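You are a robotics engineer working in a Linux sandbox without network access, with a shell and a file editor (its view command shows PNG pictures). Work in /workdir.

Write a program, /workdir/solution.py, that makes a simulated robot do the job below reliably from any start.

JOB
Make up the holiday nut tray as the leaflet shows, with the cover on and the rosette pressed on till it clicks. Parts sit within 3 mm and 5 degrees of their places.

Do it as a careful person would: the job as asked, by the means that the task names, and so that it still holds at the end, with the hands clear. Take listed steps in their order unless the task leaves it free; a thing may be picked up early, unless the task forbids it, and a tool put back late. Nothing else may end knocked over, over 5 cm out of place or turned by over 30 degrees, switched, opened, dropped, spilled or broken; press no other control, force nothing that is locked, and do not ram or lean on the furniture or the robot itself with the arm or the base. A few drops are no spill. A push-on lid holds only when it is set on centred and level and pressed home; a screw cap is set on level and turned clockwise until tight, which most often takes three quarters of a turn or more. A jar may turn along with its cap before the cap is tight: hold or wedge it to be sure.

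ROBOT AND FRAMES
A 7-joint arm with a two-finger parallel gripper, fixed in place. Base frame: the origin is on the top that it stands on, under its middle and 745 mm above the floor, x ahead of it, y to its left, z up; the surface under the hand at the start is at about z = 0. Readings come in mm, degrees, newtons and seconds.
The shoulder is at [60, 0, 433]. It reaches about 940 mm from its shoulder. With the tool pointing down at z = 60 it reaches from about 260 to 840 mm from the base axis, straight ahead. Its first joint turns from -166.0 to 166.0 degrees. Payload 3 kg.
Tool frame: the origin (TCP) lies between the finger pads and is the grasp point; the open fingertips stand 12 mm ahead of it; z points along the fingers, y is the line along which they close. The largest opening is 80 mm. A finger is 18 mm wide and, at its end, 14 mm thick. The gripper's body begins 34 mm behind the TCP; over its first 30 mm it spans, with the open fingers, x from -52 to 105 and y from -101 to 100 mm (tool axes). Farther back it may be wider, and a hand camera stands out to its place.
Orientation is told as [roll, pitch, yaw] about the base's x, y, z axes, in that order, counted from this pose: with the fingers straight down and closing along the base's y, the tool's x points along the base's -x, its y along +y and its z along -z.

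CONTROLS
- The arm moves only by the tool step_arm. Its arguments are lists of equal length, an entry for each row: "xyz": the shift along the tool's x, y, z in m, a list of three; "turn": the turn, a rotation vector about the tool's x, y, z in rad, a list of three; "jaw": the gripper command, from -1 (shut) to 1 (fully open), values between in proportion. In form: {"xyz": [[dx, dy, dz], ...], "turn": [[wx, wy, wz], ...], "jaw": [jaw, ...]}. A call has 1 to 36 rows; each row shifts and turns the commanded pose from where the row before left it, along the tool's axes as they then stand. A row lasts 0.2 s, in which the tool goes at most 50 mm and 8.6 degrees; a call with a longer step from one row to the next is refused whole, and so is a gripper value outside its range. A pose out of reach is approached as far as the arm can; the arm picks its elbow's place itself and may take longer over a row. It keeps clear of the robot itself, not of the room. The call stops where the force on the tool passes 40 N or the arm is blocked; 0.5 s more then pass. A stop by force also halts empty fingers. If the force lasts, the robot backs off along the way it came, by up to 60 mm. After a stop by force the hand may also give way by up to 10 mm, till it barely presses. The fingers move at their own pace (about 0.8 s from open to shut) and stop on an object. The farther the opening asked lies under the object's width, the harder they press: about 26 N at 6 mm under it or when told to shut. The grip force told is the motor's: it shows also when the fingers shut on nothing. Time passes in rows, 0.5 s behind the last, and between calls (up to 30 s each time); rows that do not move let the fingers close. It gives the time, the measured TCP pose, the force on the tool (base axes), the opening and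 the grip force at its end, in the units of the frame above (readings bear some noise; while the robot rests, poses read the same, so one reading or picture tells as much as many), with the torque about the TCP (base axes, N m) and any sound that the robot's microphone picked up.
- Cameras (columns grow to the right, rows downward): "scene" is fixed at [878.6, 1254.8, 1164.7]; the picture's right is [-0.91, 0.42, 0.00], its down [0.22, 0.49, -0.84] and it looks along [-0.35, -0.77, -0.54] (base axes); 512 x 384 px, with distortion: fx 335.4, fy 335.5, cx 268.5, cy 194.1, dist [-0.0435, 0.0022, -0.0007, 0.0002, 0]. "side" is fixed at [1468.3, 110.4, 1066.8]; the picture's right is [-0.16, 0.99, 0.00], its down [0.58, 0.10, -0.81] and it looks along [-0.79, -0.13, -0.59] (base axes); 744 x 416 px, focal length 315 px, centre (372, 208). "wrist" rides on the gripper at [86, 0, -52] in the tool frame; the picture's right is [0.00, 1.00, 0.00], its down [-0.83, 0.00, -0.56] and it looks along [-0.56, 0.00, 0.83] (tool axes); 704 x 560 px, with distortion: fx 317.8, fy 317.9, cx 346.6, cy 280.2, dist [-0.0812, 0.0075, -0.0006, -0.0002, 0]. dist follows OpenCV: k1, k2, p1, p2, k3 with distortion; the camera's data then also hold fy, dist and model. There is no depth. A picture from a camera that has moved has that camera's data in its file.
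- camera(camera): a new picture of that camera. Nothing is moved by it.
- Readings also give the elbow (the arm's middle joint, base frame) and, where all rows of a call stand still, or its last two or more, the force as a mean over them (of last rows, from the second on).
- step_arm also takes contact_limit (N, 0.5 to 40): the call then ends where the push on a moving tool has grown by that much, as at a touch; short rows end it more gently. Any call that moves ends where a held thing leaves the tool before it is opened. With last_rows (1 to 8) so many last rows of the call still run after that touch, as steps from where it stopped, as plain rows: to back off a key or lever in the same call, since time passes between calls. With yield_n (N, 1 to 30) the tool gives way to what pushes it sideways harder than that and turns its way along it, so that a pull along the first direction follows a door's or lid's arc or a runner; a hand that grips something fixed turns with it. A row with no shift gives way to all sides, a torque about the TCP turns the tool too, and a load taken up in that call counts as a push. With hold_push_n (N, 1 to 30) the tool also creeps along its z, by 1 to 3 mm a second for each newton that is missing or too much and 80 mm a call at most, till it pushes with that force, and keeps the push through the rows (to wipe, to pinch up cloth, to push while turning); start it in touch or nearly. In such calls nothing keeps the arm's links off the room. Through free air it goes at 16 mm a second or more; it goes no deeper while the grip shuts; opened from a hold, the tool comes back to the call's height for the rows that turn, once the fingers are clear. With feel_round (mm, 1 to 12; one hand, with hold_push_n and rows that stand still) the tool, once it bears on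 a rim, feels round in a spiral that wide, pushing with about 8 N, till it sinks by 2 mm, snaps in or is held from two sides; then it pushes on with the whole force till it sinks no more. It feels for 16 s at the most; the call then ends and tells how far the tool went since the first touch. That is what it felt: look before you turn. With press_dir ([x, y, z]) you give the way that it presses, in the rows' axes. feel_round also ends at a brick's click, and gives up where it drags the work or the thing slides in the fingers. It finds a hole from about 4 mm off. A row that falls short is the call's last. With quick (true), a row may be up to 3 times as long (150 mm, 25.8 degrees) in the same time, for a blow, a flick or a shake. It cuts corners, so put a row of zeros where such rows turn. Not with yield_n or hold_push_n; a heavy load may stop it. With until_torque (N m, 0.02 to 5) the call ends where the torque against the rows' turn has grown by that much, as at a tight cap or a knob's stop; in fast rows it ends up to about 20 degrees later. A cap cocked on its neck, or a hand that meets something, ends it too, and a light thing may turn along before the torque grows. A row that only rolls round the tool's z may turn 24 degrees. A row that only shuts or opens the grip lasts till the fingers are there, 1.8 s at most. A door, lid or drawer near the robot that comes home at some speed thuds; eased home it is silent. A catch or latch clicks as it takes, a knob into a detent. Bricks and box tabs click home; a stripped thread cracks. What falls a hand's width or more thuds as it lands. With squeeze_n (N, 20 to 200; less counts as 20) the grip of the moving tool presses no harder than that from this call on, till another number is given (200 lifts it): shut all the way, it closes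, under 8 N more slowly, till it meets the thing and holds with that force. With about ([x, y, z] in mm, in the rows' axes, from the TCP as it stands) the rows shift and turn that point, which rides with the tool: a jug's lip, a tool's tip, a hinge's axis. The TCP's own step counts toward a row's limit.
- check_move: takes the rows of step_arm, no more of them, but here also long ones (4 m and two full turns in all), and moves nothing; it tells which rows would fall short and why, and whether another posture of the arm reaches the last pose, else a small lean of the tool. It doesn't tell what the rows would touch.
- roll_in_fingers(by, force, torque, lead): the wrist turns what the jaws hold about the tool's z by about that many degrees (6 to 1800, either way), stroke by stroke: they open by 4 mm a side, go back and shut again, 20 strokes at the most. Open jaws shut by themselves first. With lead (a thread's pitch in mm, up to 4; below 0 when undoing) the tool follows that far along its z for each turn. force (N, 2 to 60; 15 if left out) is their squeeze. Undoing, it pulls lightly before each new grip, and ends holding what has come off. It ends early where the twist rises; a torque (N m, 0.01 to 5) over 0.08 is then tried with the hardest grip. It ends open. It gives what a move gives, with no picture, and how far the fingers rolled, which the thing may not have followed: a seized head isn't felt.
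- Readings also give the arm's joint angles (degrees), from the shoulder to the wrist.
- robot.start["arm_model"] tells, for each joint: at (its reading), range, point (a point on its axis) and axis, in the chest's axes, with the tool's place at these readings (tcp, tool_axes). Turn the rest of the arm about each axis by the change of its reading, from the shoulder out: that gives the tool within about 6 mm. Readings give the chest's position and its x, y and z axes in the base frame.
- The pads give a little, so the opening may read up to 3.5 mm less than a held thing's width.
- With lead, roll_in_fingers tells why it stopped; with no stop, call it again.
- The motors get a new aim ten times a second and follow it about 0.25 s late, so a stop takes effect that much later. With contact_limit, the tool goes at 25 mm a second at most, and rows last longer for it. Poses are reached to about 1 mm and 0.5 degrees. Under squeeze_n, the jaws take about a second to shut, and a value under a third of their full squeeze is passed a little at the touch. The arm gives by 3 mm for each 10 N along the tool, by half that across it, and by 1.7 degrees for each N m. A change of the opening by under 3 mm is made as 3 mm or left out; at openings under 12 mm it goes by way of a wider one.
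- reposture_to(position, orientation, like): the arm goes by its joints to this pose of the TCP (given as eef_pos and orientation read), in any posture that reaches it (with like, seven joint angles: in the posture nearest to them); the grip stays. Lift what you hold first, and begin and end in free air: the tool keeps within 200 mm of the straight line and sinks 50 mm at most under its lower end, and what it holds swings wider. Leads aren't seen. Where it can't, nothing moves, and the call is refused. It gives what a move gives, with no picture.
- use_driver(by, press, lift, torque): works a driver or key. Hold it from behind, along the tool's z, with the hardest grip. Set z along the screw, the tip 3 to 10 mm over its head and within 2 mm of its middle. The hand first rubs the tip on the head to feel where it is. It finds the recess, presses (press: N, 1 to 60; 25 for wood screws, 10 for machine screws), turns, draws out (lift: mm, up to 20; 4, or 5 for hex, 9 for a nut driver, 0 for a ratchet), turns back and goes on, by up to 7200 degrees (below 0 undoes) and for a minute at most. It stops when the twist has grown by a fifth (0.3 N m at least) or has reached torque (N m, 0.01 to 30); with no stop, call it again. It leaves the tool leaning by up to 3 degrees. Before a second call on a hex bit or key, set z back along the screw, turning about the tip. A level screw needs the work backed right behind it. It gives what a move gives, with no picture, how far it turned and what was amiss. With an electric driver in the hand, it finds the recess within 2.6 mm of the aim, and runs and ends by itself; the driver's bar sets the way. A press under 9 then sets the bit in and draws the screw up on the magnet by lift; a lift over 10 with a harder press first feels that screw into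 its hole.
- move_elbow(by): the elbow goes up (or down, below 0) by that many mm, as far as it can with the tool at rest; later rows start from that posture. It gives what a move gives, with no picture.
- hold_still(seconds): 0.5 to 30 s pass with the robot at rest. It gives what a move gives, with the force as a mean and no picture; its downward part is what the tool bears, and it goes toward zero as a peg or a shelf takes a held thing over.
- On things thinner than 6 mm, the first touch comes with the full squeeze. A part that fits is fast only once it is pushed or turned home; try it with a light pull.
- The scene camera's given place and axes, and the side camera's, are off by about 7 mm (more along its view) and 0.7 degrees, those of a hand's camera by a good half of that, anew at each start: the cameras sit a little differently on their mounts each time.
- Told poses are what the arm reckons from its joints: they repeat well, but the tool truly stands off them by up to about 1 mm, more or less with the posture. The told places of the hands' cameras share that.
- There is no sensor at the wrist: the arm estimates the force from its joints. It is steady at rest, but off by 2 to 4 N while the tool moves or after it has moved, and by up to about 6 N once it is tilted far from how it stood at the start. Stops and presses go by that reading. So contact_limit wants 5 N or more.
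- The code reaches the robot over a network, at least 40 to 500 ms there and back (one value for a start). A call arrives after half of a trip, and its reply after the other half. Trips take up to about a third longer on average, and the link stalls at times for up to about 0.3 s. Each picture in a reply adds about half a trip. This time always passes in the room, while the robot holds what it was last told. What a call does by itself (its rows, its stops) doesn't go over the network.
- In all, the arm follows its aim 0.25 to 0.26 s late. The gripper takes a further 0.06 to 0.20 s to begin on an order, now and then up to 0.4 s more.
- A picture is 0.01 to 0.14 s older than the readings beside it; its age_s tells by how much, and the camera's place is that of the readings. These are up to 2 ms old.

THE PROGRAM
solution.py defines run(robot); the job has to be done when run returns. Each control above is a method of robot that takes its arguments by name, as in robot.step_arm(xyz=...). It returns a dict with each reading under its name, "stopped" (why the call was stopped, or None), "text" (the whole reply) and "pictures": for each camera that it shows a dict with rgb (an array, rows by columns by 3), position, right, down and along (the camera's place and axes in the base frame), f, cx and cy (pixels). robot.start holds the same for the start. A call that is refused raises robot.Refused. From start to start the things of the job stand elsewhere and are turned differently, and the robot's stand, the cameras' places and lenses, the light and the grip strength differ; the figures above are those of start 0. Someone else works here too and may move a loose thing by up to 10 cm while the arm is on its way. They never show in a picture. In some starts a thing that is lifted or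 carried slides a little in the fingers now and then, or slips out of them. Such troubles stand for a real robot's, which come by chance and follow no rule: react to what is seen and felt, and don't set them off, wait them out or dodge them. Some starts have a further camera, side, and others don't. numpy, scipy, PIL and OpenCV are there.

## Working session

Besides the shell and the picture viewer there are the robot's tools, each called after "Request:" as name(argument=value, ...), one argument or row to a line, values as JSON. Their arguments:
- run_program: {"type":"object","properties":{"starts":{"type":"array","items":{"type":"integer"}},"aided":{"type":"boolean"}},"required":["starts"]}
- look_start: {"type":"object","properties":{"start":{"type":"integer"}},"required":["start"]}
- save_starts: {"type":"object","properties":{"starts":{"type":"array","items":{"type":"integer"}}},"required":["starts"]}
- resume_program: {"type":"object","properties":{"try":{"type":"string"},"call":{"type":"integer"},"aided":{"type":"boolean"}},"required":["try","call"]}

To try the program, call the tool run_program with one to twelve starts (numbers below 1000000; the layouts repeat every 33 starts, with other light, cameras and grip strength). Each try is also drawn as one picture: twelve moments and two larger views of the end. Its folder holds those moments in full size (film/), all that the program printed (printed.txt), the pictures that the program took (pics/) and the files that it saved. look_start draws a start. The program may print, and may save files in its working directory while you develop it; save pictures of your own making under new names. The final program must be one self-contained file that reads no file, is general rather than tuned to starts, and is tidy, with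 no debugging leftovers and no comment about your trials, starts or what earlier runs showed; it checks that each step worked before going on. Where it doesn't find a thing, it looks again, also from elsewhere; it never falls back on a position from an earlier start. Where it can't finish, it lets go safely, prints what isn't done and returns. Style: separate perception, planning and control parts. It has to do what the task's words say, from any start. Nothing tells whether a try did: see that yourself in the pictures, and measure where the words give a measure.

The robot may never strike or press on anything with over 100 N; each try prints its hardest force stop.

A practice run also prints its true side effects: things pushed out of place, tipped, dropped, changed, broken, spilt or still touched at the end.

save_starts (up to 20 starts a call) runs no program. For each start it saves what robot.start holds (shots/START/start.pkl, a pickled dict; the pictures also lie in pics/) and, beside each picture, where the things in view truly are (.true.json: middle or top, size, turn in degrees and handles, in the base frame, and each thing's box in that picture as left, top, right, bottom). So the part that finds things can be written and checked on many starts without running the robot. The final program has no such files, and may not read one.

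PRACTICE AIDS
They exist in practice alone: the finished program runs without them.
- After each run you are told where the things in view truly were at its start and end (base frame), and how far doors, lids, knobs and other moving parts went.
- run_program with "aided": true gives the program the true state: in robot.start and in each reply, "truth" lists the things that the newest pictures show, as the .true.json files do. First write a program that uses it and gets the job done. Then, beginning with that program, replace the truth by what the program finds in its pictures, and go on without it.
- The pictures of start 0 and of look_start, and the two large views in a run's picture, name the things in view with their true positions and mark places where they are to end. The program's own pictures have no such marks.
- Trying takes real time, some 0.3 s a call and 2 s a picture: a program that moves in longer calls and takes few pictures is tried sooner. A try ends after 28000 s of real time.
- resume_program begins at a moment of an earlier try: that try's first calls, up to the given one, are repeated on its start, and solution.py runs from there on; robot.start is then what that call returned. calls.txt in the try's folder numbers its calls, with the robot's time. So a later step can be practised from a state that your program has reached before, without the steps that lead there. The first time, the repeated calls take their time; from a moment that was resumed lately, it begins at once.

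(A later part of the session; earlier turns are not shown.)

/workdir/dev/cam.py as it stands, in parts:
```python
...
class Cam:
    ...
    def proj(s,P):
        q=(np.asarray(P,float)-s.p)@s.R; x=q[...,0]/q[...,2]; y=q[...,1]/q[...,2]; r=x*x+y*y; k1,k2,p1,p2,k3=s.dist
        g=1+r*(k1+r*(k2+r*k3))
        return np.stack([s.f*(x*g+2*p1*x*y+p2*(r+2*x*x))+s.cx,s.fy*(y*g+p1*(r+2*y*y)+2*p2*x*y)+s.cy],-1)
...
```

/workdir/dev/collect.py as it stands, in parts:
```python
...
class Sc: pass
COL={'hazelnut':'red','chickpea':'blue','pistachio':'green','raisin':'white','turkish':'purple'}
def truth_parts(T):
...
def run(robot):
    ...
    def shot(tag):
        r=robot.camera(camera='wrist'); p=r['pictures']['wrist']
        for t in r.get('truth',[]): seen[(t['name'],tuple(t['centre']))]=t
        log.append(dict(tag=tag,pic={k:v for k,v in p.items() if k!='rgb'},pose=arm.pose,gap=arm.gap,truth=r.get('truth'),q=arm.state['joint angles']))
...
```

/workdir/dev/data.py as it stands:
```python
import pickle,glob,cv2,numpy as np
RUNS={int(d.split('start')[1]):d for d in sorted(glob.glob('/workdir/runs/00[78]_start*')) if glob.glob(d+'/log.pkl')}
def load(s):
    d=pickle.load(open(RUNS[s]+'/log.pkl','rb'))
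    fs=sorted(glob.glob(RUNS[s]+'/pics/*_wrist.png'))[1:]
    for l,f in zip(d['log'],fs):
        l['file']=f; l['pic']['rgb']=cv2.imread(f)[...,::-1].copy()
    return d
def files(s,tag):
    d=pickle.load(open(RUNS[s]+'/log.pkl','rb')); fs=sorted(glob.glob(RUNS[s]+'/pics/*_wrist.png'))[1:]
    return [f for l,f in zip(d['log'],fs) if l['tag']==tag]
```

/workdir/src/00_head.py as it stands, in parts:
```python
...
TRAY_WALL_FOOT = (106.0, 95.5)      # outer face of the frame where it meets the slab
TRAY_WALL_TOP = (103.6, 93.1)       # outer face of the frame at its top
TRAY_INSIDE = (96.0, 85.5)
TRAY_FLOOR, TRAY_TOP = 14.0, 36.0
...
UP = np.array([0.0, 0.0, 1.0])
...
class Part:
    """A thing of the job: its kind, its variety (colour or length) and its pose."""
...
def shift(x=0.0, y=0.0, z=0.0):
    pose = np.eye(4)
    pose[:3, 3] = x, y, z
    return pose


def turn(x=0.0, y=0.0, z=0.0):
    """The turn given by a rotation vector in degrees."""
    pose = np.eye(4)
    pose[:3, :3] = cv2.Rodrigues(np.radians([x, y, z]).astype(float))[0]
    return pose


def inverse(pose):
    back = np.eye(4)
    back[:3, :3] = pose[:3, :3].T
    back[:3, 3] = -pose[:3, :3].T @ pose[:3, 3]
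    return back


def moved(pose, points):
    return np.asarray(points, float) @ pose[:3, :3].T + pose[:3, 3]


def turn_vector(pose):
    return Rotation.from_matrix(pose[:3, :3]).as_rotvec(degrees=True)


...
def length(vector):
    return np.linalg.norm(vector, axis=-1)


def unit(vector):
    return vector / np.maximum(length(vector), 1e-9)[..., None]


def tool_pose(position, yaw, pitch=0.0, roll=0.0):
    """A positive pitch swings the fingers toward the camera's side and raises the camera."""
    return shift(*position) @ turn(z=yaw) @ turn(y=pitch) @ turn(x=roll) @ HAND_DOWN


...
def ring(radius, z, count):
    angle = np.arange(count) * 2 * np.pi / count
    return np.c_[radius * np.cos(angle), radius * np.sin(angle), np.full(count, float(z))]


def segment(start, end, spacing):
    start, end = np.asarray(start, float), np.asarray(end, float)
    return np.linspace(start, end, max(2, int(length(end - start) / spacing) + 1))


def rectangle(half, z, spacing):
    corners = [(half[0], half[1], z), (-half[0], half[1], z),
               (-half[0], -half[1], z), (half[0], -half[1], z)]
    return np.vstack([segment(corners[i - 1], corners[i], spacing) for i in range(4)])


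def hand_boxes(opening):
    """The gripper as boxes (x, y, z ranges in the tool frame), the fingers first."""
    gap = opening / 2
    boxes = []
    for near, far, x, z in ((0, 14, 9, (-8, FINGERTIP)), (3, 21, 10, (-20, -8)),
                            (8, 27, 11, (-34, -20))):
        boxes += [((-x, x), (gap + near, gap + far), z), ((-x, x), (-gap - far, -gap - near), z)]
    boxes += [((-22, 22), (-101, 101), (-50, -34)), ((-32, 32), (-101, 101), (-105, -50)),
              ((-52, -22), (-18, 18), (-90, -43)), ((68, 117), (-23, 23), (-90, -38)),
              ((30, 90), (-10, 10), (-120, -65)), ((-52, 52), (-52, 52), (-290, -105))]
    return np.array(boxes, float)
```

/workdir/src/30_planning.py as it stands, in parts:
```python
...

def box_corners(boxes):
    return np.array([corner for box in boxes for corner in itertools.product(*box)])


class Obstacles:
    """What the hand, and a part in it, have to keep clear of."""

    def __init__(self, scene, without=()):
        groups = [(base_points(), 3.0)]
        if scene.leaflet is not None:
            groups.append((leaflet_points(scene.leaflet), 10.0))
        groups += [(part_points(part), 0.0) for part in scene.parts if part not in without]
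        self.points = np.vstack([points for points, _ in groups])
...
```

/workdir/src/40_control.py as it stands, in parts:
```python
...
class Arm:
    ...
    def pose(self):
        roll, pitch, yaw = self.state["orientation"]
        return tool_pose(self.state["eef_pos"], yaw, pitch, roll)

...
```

View /workdir/pics/m3.png

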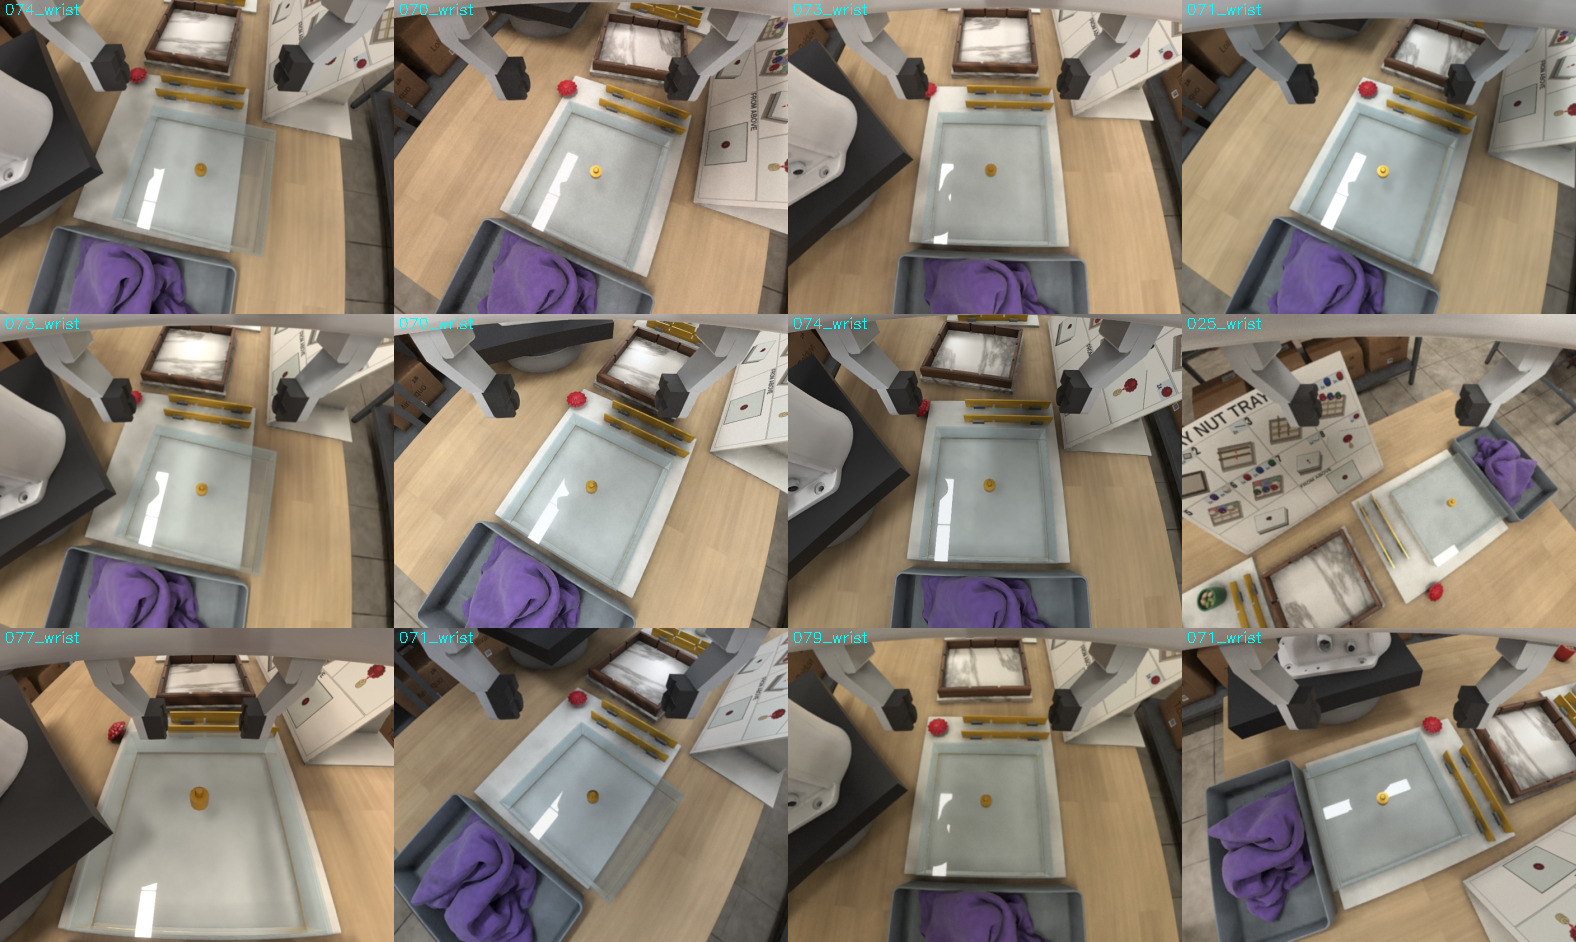

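View /workdir/pics/m4.png

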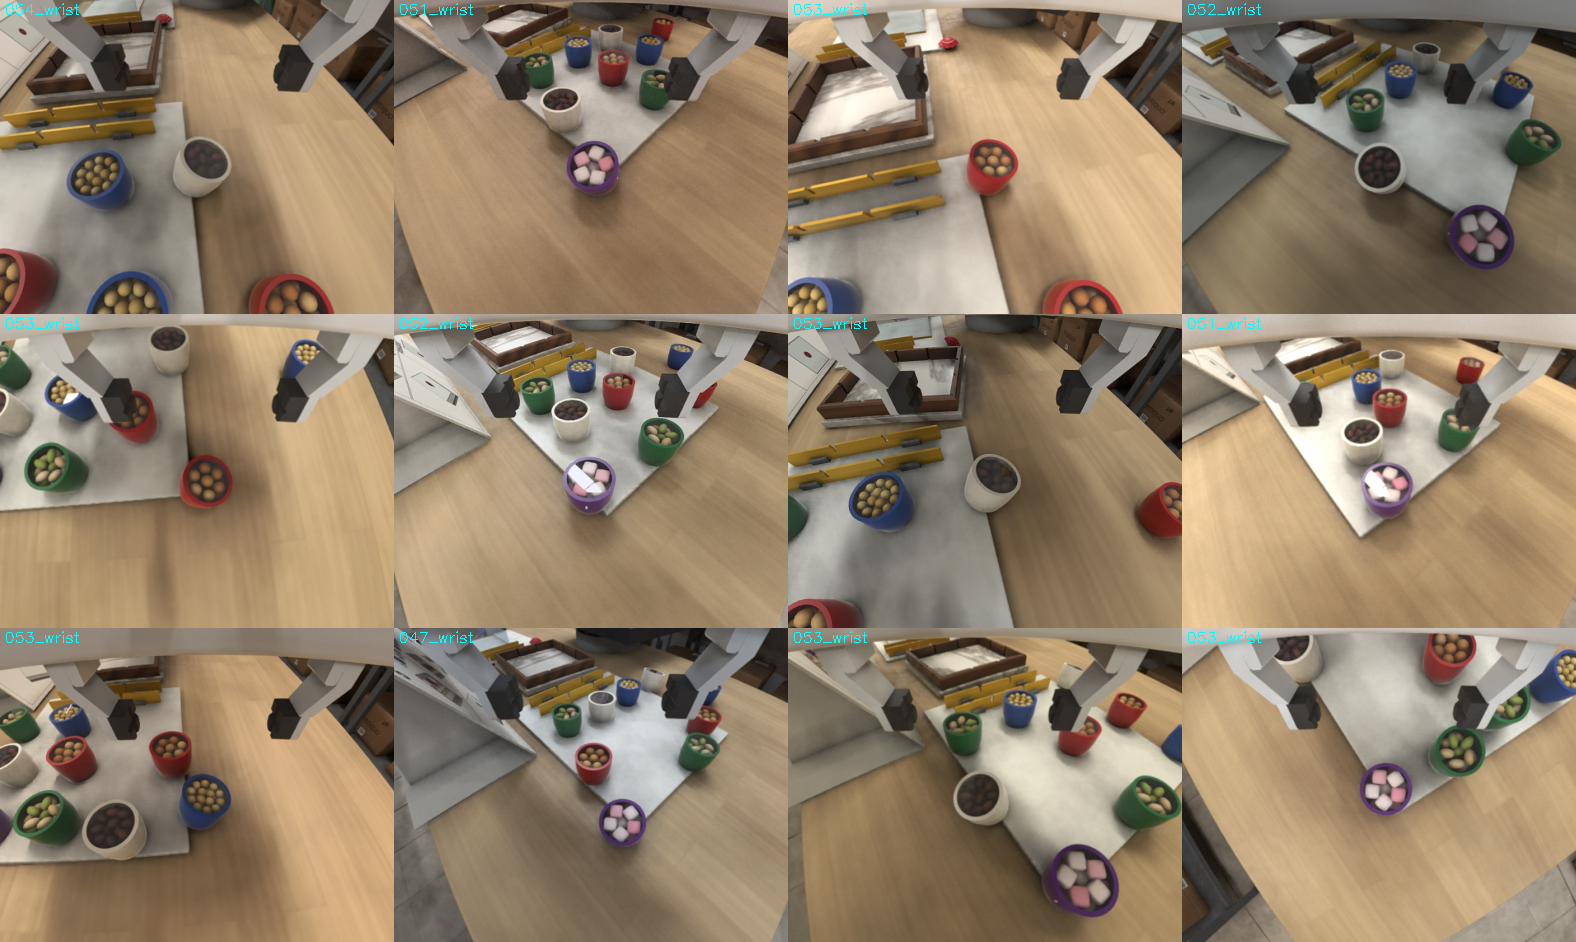

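```bash
cd /workdir && cat > dev/colstat.py <<'EOF'
import sys; sys.path.insert(0,'dev'); sys.path.insert(0,'.')
from data import *
from cam import Cam
import numpy as np
exec(open('src/00_head.py').read())
out={}
for s in sorted(RUNS):
    d=load(s); T=d['truth']; S={}
    L=[t for t in T if t['name']=='long divider']; o=np.mean([t['centre'] for t in L],0); a=np.radians(L[0]['yaw']); v=np.array([np.cos(a),np.sin(a),0]); u=np.array([v[1],-v[0],0]); o[2]=0
    for l in d['log']:
        if l['tag'] not in('survey','tray'): continue
        c=Cam(l['pic'])
        def add(k,P):
            P=np.atleast_2d(P); q=(P-c.p)@c.R
            uv=c.proj(P); ok=(q[:,2]>50)&(np.abs(q[:,0]/q[:,2])<1.1)&(uv[:,0]>3)&(uv[:,0]<700)&(uv[:,1]>3)&(uv[:,1]<360)
            uv=uv[ok].round().astype(int); S.setdefault(k,[]).extend(c.rgb[uv[:,1],uv[:,0]].tolist())
        add('wood',o+u*np.linspace(-200,300,30)[:,None]-v*190)
        add('board',o+v*np.linspace(-80,80,10)[:,None]+8*UP+u*0)
        S.setdefault('hand',[]).extend(np.vstack([c.rgb[500:520,100:120].reshape(-1,3),c.rgb[500:520,580:600].reshape(-1,3)])[::20].tolist())
        for t in T:
            C=np.array(t['centre']); w=c.p-C; w[2]=0; dist=np.linalg.norm(w); w/=dist
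            if 'cup' in t['name'] and dist>200: add(t['name'][:5],C+22*w+np.array([[0,0,0],[0,0,3],[0,0,-3]]))
            if 'divider' in t['name'] and abs((c.p-C)@u)>200: add('gold',C+v*np.linspace(-25,25,7)[:,None]+3*UP)
            if t['name']=='rosette': add('ros',C+ring(6,3,5))
            if t['name']=='marble tray':
                add('brown',moved(shift(C[0],C[1],0)@turn(z=t['yaw']),rectangle((100,89),33,20)))
            if t['name']=='tray cover': add('cover',C*[1,1,0]+ring(40,30,12)); add('knob',C*[1,1,0]+[0,0,60])
    out[s]={k:np.array(x,float) for k,x in S.items() if len(x)}
pickle.dump(out,open('dev/col.pkl','wb'))
keys=['board','hand','wood','brown','gold','knob','cover','ros','hazel','chick','pista','raisi','turki']
print('    '+''.join('%-14s'%k for k in keys))
for s,S in out.items():
    f=lambda X:np.median(np.log((X[:,[0,2]]+6)/(X[:,[1]]+6)),0)
    ref=f(S['board']); row=[]
    for k in keys:
        if k not in S: row.append(' '*14); continue
        x=f(S[k])-(0 if k=='board' else ref); row.append('%4d%4d%4d  '%(x[0]*100,x[1]*100,np.median(S[k].max(1))))
    print('%2d'%s,''.join(row))
EOF
python3 dev/colstat.py
```

```text
    board         hand          wood          brown         gold          knob          cover         ros           hazel         chick         pista         raisi         turki         
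 0    8 -15 153    -5  11 105     8 -10 182    19  -5  78    17 -72 115    16 -70 198   -10  12 177    94  23 168    48   8  87   -16  38  81   -33  -9  62    -2   2 140    12  42  60  
 1   -1   0 140     1   0 119    14 -18 166    14 -14  94    19 -60 127     0  -4 178    -4   2 180   109  14 144    69   2  95   -16  38  87   -40 -26  76     2  -5 135    30  52  80  
 2    4  -4 152     0   1 153    16 -22 114    24 -15 106    23 -79 153    20 -82 217    -4   1 208   103  14 181   105 -18  85   -14  36  92   -26 -21  76     4  -8 142    40  58  61  
 4    2  -5 159     1   0 150    14 -20 176    22 -15 101    22 -68 133    16 -56 201    -3   1 179   103  13 173   101 -12 117   -11  35  84   -38 -26  80     2  -5 161    30  48  78  
 7   -2  -3 121     2   0 108    15 -20  77    23 -14  92    20 -55 148    25 -80 161    -3   2 170   110  15 175   101 -14  76   -22  46  83   -35 -24  66     3  -6 111    38  59  74  
 9    2  -7 155     3  -2 108    14 -20 188    20 -15  99    14 -38 152    18 -52 174    -4   2 174    94  12 170    78   0  96   -17  43  84   -40 -26  78     3  -7 151    30  48  72  
14    0  -3 152     1   0 143    14 -20 152    24 -13 104    23 -84 151    11 -55 219    -4   2 198    83  11 206    69  -1 108    -1  23  64   -31 -24  77     3  -5 147    28  48  92  
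17    0  -4 130     0   0 118    14 -20 154    25 -15  70    25 -89 136    20 -70 209    -4   2 163   131  20 130    77   0  91   -17  37  63   -32 -22  53     3  -7 118    29  49  64  
19    3  -8 173     1   0 161    16 -20 134    12 -11 113    21 -74 147    -4   2 192    -5   3 209   124  17 177    69 -14 124    -4  21 101   -23 -18  76     2  -5 154    28  41  79  
24    6  -9 175     3   0 143    14 -20 212    20 -16 105     4  -6 179    10 -56 252    -4   2 190   104  14 206    84   0 125   -20  44  90   -40 -28  84     3  -4 173    31  48  78  
25   -2   0 115     0   2  86    15 -18 118    24 -13  77    24 -81  97    20 -73 176    -4   1 173   105  16 149    53   1  79    -1  24  61   -21 -18  53     3  -6 104    34  49  52  
29    3 -11 140     2   0 119    14 -20 168    24 -15  83    24 -84 132    21 -78 197    -4   3 164   102  13 151    78   0 102   -17  45  65   -39 -25  70     5  -8 143    34  54  72  
31    1  -5 145     1   0 129    13 -20 166    23 -15  86    22 -85 114    18 -65 190    -4   3 173    91  12 160    85  -5 114   -21  40  79   -36 -23  68     3  -6 145    33  53  85  
```

```bash
cd /workdir && cat > src/10_vision.py <<'EOF'
# =============================================================================
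# Perception: pictures, colours and fitting a shape's edges to them
# =============================================================================

MARGIN = 48                         # pixels added round a picture when its lens is straightened


def ramp(values, low, high):
    return np.clip((values - low) / (high - low), 0, 1).astype(np.float32)


def told_pose(picture):
    """The camera's pose as the robot reckons it."""
    axes = np.transpose([picture["right"], picture["down"], picture["along"]])
    pose = shift(*picture["position"])
    pose[:3, :3] = Rotation.from_matrix(axes).as_matrix()
    return pose


def colour_cast(rgb):
    """The camera's tint, from the bright and nearly grey pixels of a picture."""
    pixels = np.log(cv2.resize(rgb, None, fx=0.2, fy=0.2, interpolation=cv2.INTER_AREA) + 6.0)
    pixels = pixels.reshape(-1, 3)
    tint = pixels - pixels[:, [1]]
    usable = (pixels[:, 1] > np.log(70)) & (pixels.max(axis=1) < np.log(245))
    cast = np.array([0.02, 0.0, -0.04])
    for width in (0.14, 0.10, 0.07, 0.05):
        grey = usable & (length(tint - cast) < width)
        if grey.any():
            cast = np.median(tint[grey], axis=0)
    return cast


class Camera:
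    """The wrist camera's lens, tint and seat on the hand."""

    def __init__(self, picture, tool):
        self.seat = inverse(tool) @ told_pose(picture)
        self.correction = np.eye(4)             # its true pose in the frame of its told pose
        self.calibrated = False
        self.cast = colour_cast(picture["rgb"])
        height, width = picture["rgb"].shape[:2]
        self.focal = float(picture["f"])
        self.centre = np.array([picture["cx"], picture["cy"]]) + MARGIN
        lens = np.array([[picture["f"], 0, picture["cx"]],
                         [0, picture.get("fy", picture["f"]), picture["cy"]], [0, 0, 1]])
        straight = np.array([[self.focal, 0, self.centre[0]],
                             [0, self.focal, self.centre[1]], [0, 0, 1]])
        self.size = (width + 2 * MARGIN, height + 2 * MARGIN)
        self.source = cv2.initUndistortRectifyMap(lens, np.array(picture.get("dist", [0.0] * 5)),
                                                  None, straight, self.size, cv2.CV_32FC1)
        x, y = self.source
        self.covered = (x > 1) & (x < width - 2) & (y > 1) & (y < height - 2)


class View:
    """One picture of the wrist camera, freed of the lens's distortion."""

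    def __init__(self, camera, picture, opening):
        self.camera, self.told, self.opening = camera, told_pose(picture), opening
        self.rgb = cv2.remap(np.ascontiguousarray(picture["rgb"]), *camera.source,
                             cv2.INTER_CUBIC, borderMode=cv2.BORDER_REPLICATE)
        self.smooth = cv2.GaussianBlur(self.rgb.astype(np.float32), (0, 0), 0.7)
        self.maps = {}

    @property
    def pose(self):
        return self.told @ self.camera.correction

    @property
    def tool(self):
        return self.told @ inverse(self.camera.seat)

    def project(self, points):
        """The pixels of points in the base frame, and their depths."""
        local = moved(inverse(self.pose), points)
        depth = local[..., 2]
        pixels = local[..., :2] / np.maximum(depth, 5)[..., None]
        return pixels * self.camera.focal + self.camera.centre, depth

    def paint(self, mask, points, value, grow):
        """Fills the outline of these points, grown by some pixels, in a mask."""
        pixels, depth = self.project(points)
        if depth.max() > 5:
            hull = cv2.convexHull(np.round(pixels).astype(np.int32))
            cv2.fillConvexPoly(mask, hull, value)
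            cv2.polylines(mask, [hull], True, value, 2 * grow + 1)

    def clear(self, covers=()):
        """The pixels that neither the hand nor these sets of points hide."""
        mask = self.camera.covered.astype(np.uint8)
        boxes = hand_boxes(self.opening)[:8]
        for box in boxes:
            self.paint(mask, moved(self.tool, box_corners([box])), 0,
                       3 if self.camera.calibrated else 26)
        for points in covers:
            self.paint(mask, points, 0, 2)
        return mask

    def colour(self, name):
        """How much each pixel looks like the named colour, from 0 to 1."""
        if not self.maps:
            logs = np.log(np.maximum(self.smooth, 0) + 6) - self.camera.cast.astype(np.float32)
            self.maps = {"r": logs[..., 0] - logs[..., 1], "b": logs[..., 2] - logs[..., 1],
                         "light": logs.mean(axis=2)}
        if name not in self.maps:
            self.maps[name] = COLOURS[name](self.maps["r"], self.maps["b"], self.maps["light"])
        return self.maps[name]


def darker(light, size):
    """By how much each pixel is darker than the light surfaces near it."""
    small = cv2.resize(light, None, fx=0.25, fy=0.25, interpolation=cv2.INTER_AREA)
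    window = np.ones((size // 4, size // 4), np.uint8)
    small = cv2.blur(cv2.morphologyEx(small, cv2.MORPH_CLOSE, window), window.shape)
    return cv2.resize(small, light.shape[::-1]) - light


# Each takes log(red / green), log(blue / green) and the log of the brightness.
COLOURS = {
    "red": lambda r, b, light: ramp(r + 1.1 * np.minimum(b, 0), 0.16, 0.5),
    "blue": lambda r, b, light: ramp(b - r, 0.14, 0.42) * ramp(b, 0.06, 0.2) * ramp(r, 0.14, 0.02),
    "green": lambda r, b, light: ramp(-r, 0.04, 0.24) * ramp(b, 0.1, -0.04) * ramp(b - r, -0.2, 0),
    "purple": lambda r, b, light: ramp(b, 0.1, 0.34) * ramp(r, 0.04, 0.18) * ramp(b - r, -0.25, -0.05),
    "gold": lambda r, b, light: ramp(-b, 0.3, 0.56) * ramp(r + b, 0.0, -0.2),
    "brown": lambda r, b, light: (ramp(r - b, 0.06, 0.26) * ramp(r + 0.8 * b, -0.06, 0.04)
                                  * ramp(r, 0.62, 0.45) * ramp(darker(light, 100), 0.1, 0.45)),
    "white": lambda r, b, light: ramp(darker(light, 120), 0.75, 0.25) * ramp(np.hypot(r, b), 0.24, 0.13),
    "glass": lambda r, b, light: cv2.GaussianBlur(6 * (b - r), (0, 0), 1.0),
}


def sample(image, pixels):
    pixels = pixels.astype(np.float32)
    return cv2.remap(image, pixels[..., 0], pixels[..., 1], cv2.INTER_LINEAR)


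class Edges:
    """Points along a shape's edges. One shows where just one of its two faces is in sight."""

    def __init__(self, *groups):
        self.point, self.along, self.outward, self.face, self.other_face = (
            np.concatenate(column) for column in zip(*groups))


def edge(start, end, face, other_face, spacing, outward=None):
    count = max(1, round(length(end - start) / spacing))
    points = start + ((np.arange(count) + 0.5) / count)[:, None] * (end - start)
    outward = face + other_face if outward is None else outward
    return (points, *(np.tile(vector, (count, 1))
                      for vector in (unit(end - start), outward, face, other_face)))


def swept(loops, spacing, hollow=False):
    """The edges of a solid given by anticlockwise loops of corners, from its foot up.

    The loops of a hollow solid go on over its top and down its inside.
    """
    loops = np.array(loops, float)
    above, ahead = np.roll(loops, -1, axis=0), np.roll(loops, -1, axis=1)
    faces = unit(np.cross(ahead - loops, above - loops))
    below = np.roll(faces, 1, axis=0)
    if not hollow:
        faces[-1], below[0] = UP, -UP
    groups = []
    for level, corner in np.ndindex(loops.shape[:2]):
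        here = level, corner
        groups.append(edge(loops[here], ahead[here], faces[here], below[here], spacing))
        if not hollow and level < len(loops) - 1:
            groups.append(edge(loops[here], above[here], faces[here],
                               faces[level, corner - 1], spacing))
    return groups


def corners(half, z):
    return [(half[0], half[1], z), (-half[0], half[1], z), (-half[0], -half[1], z),
            (half[0], -half[1], z)]


def lathed(profile, spacing, count=40):
    return swept([ring(radius, z, count) for radius, z in profile], spacing)


def mouth(radius, z, count=40):
    """The edge of an opening in a top face."""
    loop = ring(radius, z, count)
    return [edge(loop[i - 1], loop[i], UP, 0 * UP, 100, -loop[i] * [1, 1, 0]) for i in range(count)]


class Matches:
    """Where a picture shows the edges of a posed shape, across each edge in pixels."""

    def __init__(self, view, clear, edges, pose, colour, reach):
        sight = moved(inverse(pose), view.pose[:3, 3]) - edges.point
        shows = ((sight * edges.face).sum(axis=1) > 0) != ((sight * edges.other_face).sum(axis=1) > 0)
        points = moved(pose, edges.point[shows])
        pixels, depth = view.project(points)
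        along = view.project(points + edges.along[shows] @ pose[:3, :3].T)[0] - pixels
        outward = view.project(points + unit(edges.outward[shows]) @ pose[:3, :3].T)[0] - pixels
        normal = unit(along[:, ::-1] * [1, -1])
        normal *= np.sign((normal * outward).sum(axis=1))[:, None]
        seen = (depth > 20) & (length(along) * depth > 0.25 * view.camera.focal)
        if seen.any():
            probes = pixels[:, None] + np.array([-3, 3])[:, None] * normal[:, None]
            seen &= sample(clear, probes).min(axis=1) > 0
        self.share = seen.sum() / max(1, shows.sum())
        self.points, self.pixels, self.normal = points[seen], pixels[seen], normal[seen]
        self.offset = self.strength = np.zeros(seen.sum())
        self.gradient = np.zeros((seen.sum(), 3))
        if seen.any():
            self.gradient = np.stack([((view.project(self.points + 0.1 * axis)[0] - self.pixels)
                                       * self.normal).sum(axis=1) / 0.1 for axis in np.eye(3)], 1)
            self.search(view, clear, colour, max(2.5, reach * view.camera.focal / depth[seen].mean()))

    def search(self, view, clear, colour, reach):
        """Finds where the colour ends, then the steepest change of the picture next to that."""
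        steps = np.arange(-np.ceil(reach) - 4, np.ceil(reach) + 4.1, 0.5)
        lines = self.pixels[:, None] + steps[:, None] * self.normal[:, None]
        rgb = sample(view.smooth, lines)
        slope = length(ndimage.gaussian_filter1d(rgb, 1.5, axis=1, order=1))
        if colour is None:
            drop = np.minimum(18 * slope / (length(rgb) + 30), 1)
        else:
            drop = -7 * ndimage.gaussian_filter1d(sample(view.colour(colour), lines), 2, axis=1, order=1)
        drop[:, :8] = drop[:, -8:] = 0
        drop *= ndimage.minimum_filter1d(sample(clear, lines), 7, axis=1)
        best = (np.tanh(drop) * np.exp(-0.5 * (steps / reach) ** 2)).argmax(axis=1)
        rows = np.arange(len(best))
        self.strength = ramp(drop[rows, best], 0.08, 0.3)
        best = np.clip(best, 4, len(steps) - 5)
        best += slope[rows[:, None], best[:, None] + np.arange(-3, 4)].argmax(axis=1) - 3
        before, peak, after = (slope[rows, best + i] for i in (-1, 0, 1))
        bend = np.minimum(before - 2 * peak + after, -1e-6)
        self.offset = steps[best] + 0.5 * np.clip(0.5 * (before - after) / bend, -1, 1)

    def slopes(self, frame):
        """How the edges move in the picture for each mm and degree that they move in a frame."""
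        gradient = self.gradient @ frame[:3, :3]
        return np.hstack([gradient, np.radians(np.cross(moved(inverse(frame), self.points), gradient))])

    def hits(self):
        """For each edge point, how clearly the picture has an edge right there."""
        slack = 1.2 + 0.35 * length(self.gradient)
        return self.strength * (np.abs(self.offset) < slack)


def motion(step):
    return shift(*step[:3]) @ turn(*step[3:])


def motion_of(pose):
    return np.r_[pose[:3, 3], turn_vector(pose)]


def robust_step(slopes, offsets, strength, prior, spread):
    """The step that explains most of the offsets, and how closely it is known."""
    step = np.zeros(len(spread))
    scale = max(0.7, np.sqrt(np.average(offsets ** 2, weights=strength + 1e-6)))
    for shrink in (1.5, 1, 0.7, 0.5, 0.35, 0.35):
        misses = (offsets - slopes @ step) / max(0.7, scale * shrink)
        weights = 0.5 * strength / (1 + misses ** 2) ** 2
        normal = slopes.T @ (slopes * weights[:, None]) + np.diag(1 / spread ** 2)
        step = np.linalg.solve(normal, slopes.T @ (weights * offsets) + prior / spread ** 2)
    return step, np.sqrt(np.diag(np.linalg.inv(normal)))


class Fit:
    """A shape's pose fitted to pictures, with how much of it they show and bear out.

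    The shape is a list of (edges, colour inside them). The spread tells by how many mm
    and degrees, along and about its own axes, the pose may be off the given one.
    """

    def __init__(self, shape, pose, sights, spread, reaches=(6, 3, 1.5, 0.5), pivot=0.0):
        anchor = pose @ shift(z=pivot)
        self.pose, self.doubt = pose, np.array(spread, float)
        for reach in reaches:
            frame = self.pose @ shift(z=pivot)
            found = self.match(shape, sights, reach)
            if not any(len(m.points) for m in found):
                break
            step, self.doubt = robust_step(
                np.vstack([m.slopes(frame) for m in found]), np.concatenate([m.offset for m in found]),
                np.concatenate([m.strength for m in found]), motion_of(inverse(frame) @ anchor),
                np.array(spread, float))
            self.pose = frame @ motion(step) @ shift(z=-pivot)
        self.found = self.match(shape, sights, 0.5)
        hits = np.concatenate([m.hits() for m in self.found] + [[]])
        self.quality = hits.sum() / (len(hits) + 4)
        self.shown = sum(m.share for m in self.found) / len(shape)

    def match(self, shape, sights, reach):
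        return [Matches(view, clear, edges, self.pose, colour, reach)
                for view, clear in sights for edges, colour in shape]
EOF
python3 - <<'EOF'
s=open('/workdir/src/30_planning.py').read()
i=s.index('def box_corners'); j=s.index('class Obstacles')
bc=s[i:j]; s=s[:i]+s[j:]
open('/workdir/src/30_planning.py','w').write(s)
h=open('/workdir/src/00_head.py').read()
h=h.replace('def hand_boxes',bc+'def hand_boxes')
h=h.replace('''def rectangle(half, z, spacing):
    corners = [(half[0], half[1], z), (-half[0], half[1], z),
               (-half[0], -half[1], z), (half[0], -half[1], z)]
    return np.vstack([segment(corners[i - 1], corners[i], spacing) for i in range(4)])
''','''def corners(half, z):
    return [(half[0], half[1], z), (-half[0], half[1], z), (-half[0], -half[1], z),
            (half[0], -half[1], z)]


def rectangle(half, z, spacing):
    loop = corners(half, z)
    return np.vstack([segment(loop[i - 1], loop[i], spacing) for i in range(4)])
''')
open('/workdir/src/00_head.py','w').write(h)
v=open('/workdir/src/10_vision.py').read()
i=v.index('def corners'); j=v.index('def lathed'); open('/workdir/src/10_vision.py','w').write(v[:i]+v[j:])
EOF
cat > dev/env.py <<'EOF'
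import sys,glob,time,os; sys.path.insert(0,'/workdir/dev')
import data, pickle
for _f in sorted(glob.glob('/workdir/src/*.py')): exec(compile(open(_f).read(),_f,'exec'))
np.set_printoptions(precision=2,suppress=True,linewidth=170)
COL={'hazelnut':'red','chickpea':'blue','pistachio':'green','raisin':'white','turkish':'purple'}
def truth_parts(T):
    parts=[]
    for t in T:
        n=t['name']; k=n.split()[-1]
        if k not in ('tray','divider','cup','cover','rosette'): continue
        v=COL[n.split()[0]] if k=='cup' else n.split()[0] if k=='divider' else ''
        p=Part(k,v,np.eye(4)); c=t['centre']; p.pose=shift(c[0],c[1],c[2]-p.height/2)@turn(z=t['yaw']); p.tilt=t['tilt']; parts.append(p)
    return parts
def load_start(s,cal=True):
    d=data.load(s); st=pickle.load(open(f'/workdir/shots/{s}/start.pkl','rb'))
    r,p,y=st['orientation']
    cam=Camera(st['pictures']['wrist'],tool_pose(st['eef_pos'],y,p,r))
    views=[]
    for l in d['log']:
        v=View(cam,l['pic'],l['gap']); v.tag=l['tag']; v.file=l['file']; views.append(v)
    if cal and os.path.exists('/workdir/dev/cal.pkl'):
        cam.correction=pickle.load(open('/workdir/dev/cal.pkl','rb'))[s]; cam.calibrated=True
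    return cam,views,truth_parts(d['truth'])
def grid(ims,cols,out,sc=1):
    ims=[cv2.resize(i,None,fx=sc,fy=sc,interpolation=cv2.INTER_AREA if sc<1 else cv2.INTER_CUBIC) for i in ims]
    ims=[np.dstack([i]*3) if i.ndim==2 else i for i in ims]
    h=max(i.shape[0] for i in ims); w=max(i.shape[1] for i in ims)
    ims=[cv2.copyMakeBorder(i,0,h-i.shape[0],0,w-i.shape[1],0) for i in ims]
    while len(ims)%cols: ims.append(ims[0]*0)
    cv2.imwrite(out,np.vstack([np.hstack(ims[i:i+cols]) for i in range(0,len(ims),cols)])[...,::-1])
def overlay(view,found,zoom=3,size=None,gain=1.0,text=''):
    P=np.vstack([m.pixels for m in found]); c=(P.min(0)+P.max(0))/2
    size=size or int((P.max(0)-P.min(0)).max()+24)
    if zoom>20: zoom=zoom/size
    o=c-size/2
    M=np.array([[zoom,0,-o[0]*zoom],[0,zoom,-o[1]*zoom]])
    im=cv2.warpAffine(np.clip(view.rgb*gain,0,255).astype(np.uint8),M,(int(size*zoom),)*2,flags=cv2.INTER_CUBIC)
    for m in found:
        for p,h in zip(m.pixels,m.hits()):
            cv2.circle(im,tuple(np.round((p-o)*zoom*16).astype(int)),20,(0,255,255) if h>0.5 else (255,0,255),-1,cv2.LINE_AA,4)
    cv2.putText(im,text,(3,13),0,0.45,(255,255,255),1)
    return im
EOF
cat > dev/t_maps.py <<'EOF'
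from env import *
ims=[]
for s,i in ((25,3),(24,8),(7,13)):
    cam,V,T=load_start(s); print(cam.cast, motion_of(cam.seat)); v=V[i]
    f=lambda *n:(np.dstack([v.colour(k) for k in n])*255).astype(np.uint8)
    ims+=[v.rgb*(v.clear()[...,None]*0.6+0.4),f('red','green','blue'),f('brown','gold','purple'),f('white','white','white')]
grid([i.astype(np.uint8) for i in ims],4,'pics/m1.png',0.5)
EOF
python3 dev/t_maps.py
```

```text
[ 0.01  0.   -0.01] [ 86.4   -0.4  -52.7  -26.74 -26.8   87.12]
[ 0.1   0.   -0.12] [ 86.1    0.2  -52.7  -26.81 -26.73  87.04]
[ 0.01  0.   -0.04] [ 86.5   -0.55 -52.3  -26.84 -26.82  86.91]
```

View /workdir/pics/m1.png

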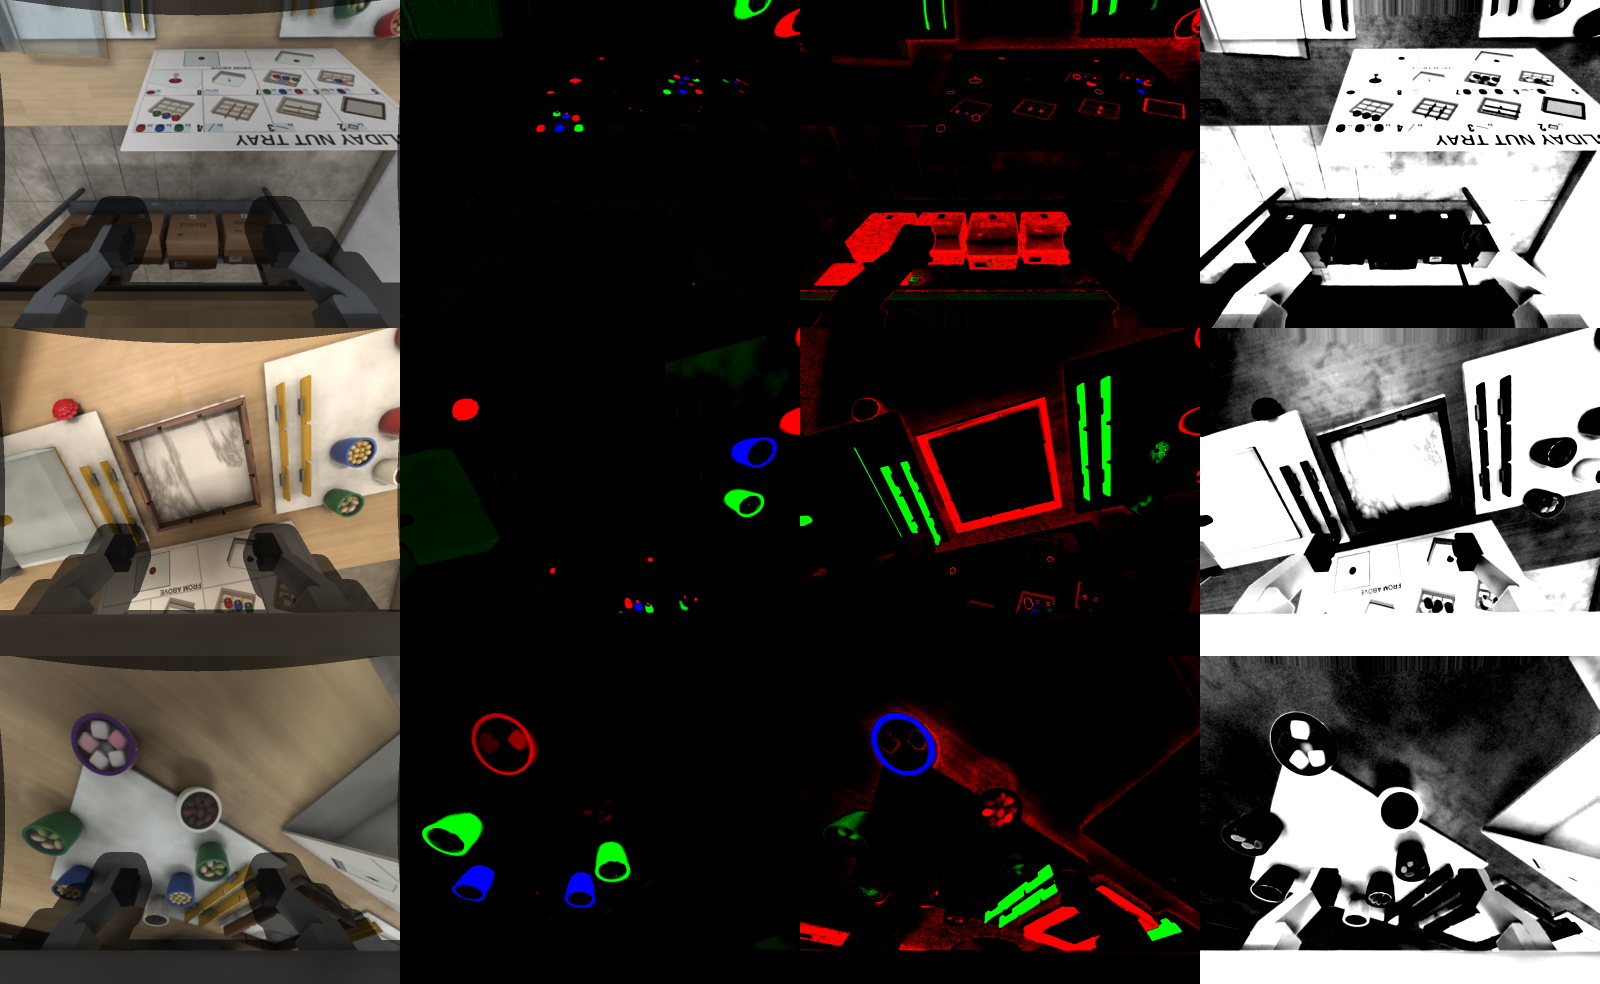

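```bash
cd /workdir && python3 - <<'EOF'
v=open('src/10_vision.py').read()
v=v.replace('"red": lambda r, b, light: ramp(r + 1.1 * np.minimum(b, 0), 0.16, 0.5),','"red": lambda r, b, light: ramp(r - np.abs(b) * np.where(b < 0, 1.1, 0.8), 0.16, 0.48),')
open('src/10_vision.py','w').write(v)
EOF
cat > src/20_detect.py <<'EOF'
# =============================================================================
# Perception: the parts' looks, and finding them
# =============================================================================

TRAY_FRAME = Edges(*swept([corners(TRAY_WALL_FOOT, TRAY_FLOOR), corners(TRAY_WALL_TOP, TRAY_TOP),
                           corners(TRAY_INSIDE, TRAY_TOP), corners(TRAY_INSIDE, TRAY_FLOOR)],
                          3, hollow=True))


def calibrate(camera, views, tray):
    """Finds the camera's true seat from pictures of the tray taken from several sides."""
    masks = [view.clear() for view in views]
    spread = np.r_[[6] * 3, [0.8] * 3, 20, 20, 0.01, 0.01, 0.01, 5,
                   np.tile([0.4, 0.4, 0.4, 0.06, 0.06, 0.06], len(views))]
    for reach in (12, 8, 5, 3, 2, 1, 0.5):
        found = [Matches(view, mask, TRAY_FRAME, tray.pose, "brown", reach)
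                 for view, mask in zip(views, masks)]
        rows = []
        for i, (view, matches) in enumerate(zip(views, found)):
            row = np.zeros((len(matches.points), len(spread)))
            row[:, :6] = row[:, 12 + 6 * i:18 + 6 * i] = -matches.slopes(view.pose)
            row[:, 6:12] = matches.slopes(tray.pose)
            rows.append(row)
        prior = np.zeros(len(spread))
        prior[:6] = motion_of(inverse(camera.correction))
        step, doubt = robust_step(np.vstack(rows), np.concatenate([m.offset for m in found]),
                                  np.concatenate([m.strength for m in found]), prior, spread)
        camera.correction = camera.correction @ motion(step[:6])
        tray.pose = tray.pose @ motion(step[6:12])
    return doubt[:12], step[12:].reshape(-1,6), found
EOF
cat > dev/t_cal.py <<'EOF'
from env import *
cal={}; ims=[]
for s in sorted(data.RUNS):
    cam,V,T=load_start(s,False); d=data.load(s)
    seats=np.array([motion_of(inverse(cam.seat)@inverse(l['pose'])@v.told) for l,v in zip(d['log'],V)])
    tray=[p for p in T if p.kind=='tray'][0]; t0=tray.pose.copy()
    views=[v for v in V if v.tag in('tray','survey','coverfar') and Matches(v,v.clear(),TRAY_FRAME,tray.pose,'brown',1).share>0.55]
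    t=time.time(); doubt,res,found=calibrate(cam,views,tray)
    cal[s]=cam.correction
    print(s,len(views),'corr',motion_of(cam.correction),'doubt',doubt[:6],'tray',motion_of(inverse(t0)@tray.pose)[[0,1,5]],'res %.2f %.3f'%(res[:,:3].std(),res[:,3:].std()),'q %.2f'%np.mean([m.hits().mean() for m in found]))
    if s<3: print('     seat mean',seats.mean(0),'sd',seats.std(0),time.time()-t)
    cam.calibrated=True
    if s in(0,7,24): ims+=[overlay(v,[m],400) for v,m in list(zip(views,found))[-4:]]
pickle.dump(cal,open('dev/cal.pkl','wb'))
grid(ims,4,'pics/m1.png')
EOF
python3 dev/t_cal.py
```

```text
0 9 corr [ 1.04 -2.55  9.4   0.23  0.05 -0.07] doubt [0.39 0.39 0.19 0.06 0.06 0.06] tray [-0.2   0.45 -0.47] res 0.21 0.018 q 0.90
     seat mean [-0.04 -0.16 -0.09 -0.16 -0.03 -0.02] sd [0.42 0.33 0.24 0.12 0.14 0.08] 0.23356890678405762
1 8 corr [ -3.07  -1.33 -12.32   0.41   0.32  -0.16] doubt [0.47 0.43 0.2  0.06 0.07 0.08] tray [-1.22  0.16 -0.14] res 0.11 0.012 q 0.90
     seat mean [ 0.28 -0.56 -0.16  0.12  0.   -0.05] sd [0.26 0.32 0.15 0.09 0.09 0.07] 0.20633459091186523
2 3 corr [ 3.22  0.45  2.05  0.24 -0.09 -0.2 ] doubt [0.97 0.93 0.46 0.14 0.15 0.21] tray [-1.39 -0.04 -0.31] res 0.05 0.009 q 0.95
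     seat mean [-0.09 -0.04  0.15  0.13  0.03 -0.01] sd [0.32 0.4  0.22 0.08 0.09 0.06] 0.06707286834716797
4 8 corr [ 2.26 -1.43 -2.26  0.45  0.23 -0.13] doubt [0.45 0.47 0.19 0.07 0.07 0.08] tray [ 0.85  0.46 -0.05] res 0.14 0.012 q 0.92
7 5 corr [-0.14 -0.89 -5.5  -0.01  0.07 -0.02] doubt [0.66 0.53 0.26 0.08 0.12 0.14] tray [-0.41 -0.89 -0.45] res 0.14 0.014 q 0.90
9 8 corr [ 1.67  4.59  3.12 -0.05  0.32  0.23] doubt [0.39 0.42 0.21 0.06 0.06 0.07] tray [1.19 0.5  0.43] res 0.18 0.018 q 0.86
14 4 corr [-4.26  2.88  3.25  0.14  0.26 -0.22] doubt [0.67 0.6  0.3  0.1  0.13 0.15] tray [-0.26  1.28 -0.4 ] res 0.13 0.010 q 0.89
17 7 corr [-0.39 -0.93  2.09 -0.01  0.49  0.18] doubt [0.47 0.43 0.21 0.07 0.09 0.11] tray [0.44 0.51 0.32] res 0.23 0.012 q 0.92
19 4 corr [ 4.34  8.51  0.91 -0.21  0.09 -0.03] doubt [0.71 0.63 0.32 0.1  0.13 0.15] tray [-0.2  -0.48  0.06] res 0.11 0.012 q 0.91
24 7 corr [ 1.56  3.98 -3.37 -0.37  0.31  0.32] doubt [0.47 0.48 0.21 0.08 0.08 0.11] tray [-0.25 -0.53 -0.01] res 0.16 0.013 q 0.91
25 2 corr [-0.61 -2.79  4.45 -0.16  0.13 -0.01] doubt [3.66 2.46 1.8  0.36 0.3  0.59] tray [-0.48  1.07  0.45] res 0.04 0.005 q 0.88
29 8 corr [-3.09  0.14 -0.13 -0.19 -0.12 -0.11] doubt [0.46 0.46 0.2  0.07 0.07 0.08] tray [-0.45 -1.26 -0.08] res 0.16 0.012 q 0.90
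31 9 corr [3.38 0.   0.36 0.28 0.1  0.42] doubt [0.39 0.43 0.19 0.07 0.06 0.07] tray [-0.3   0.61 -0.22] res 0.15 0.015 q 0.89
```

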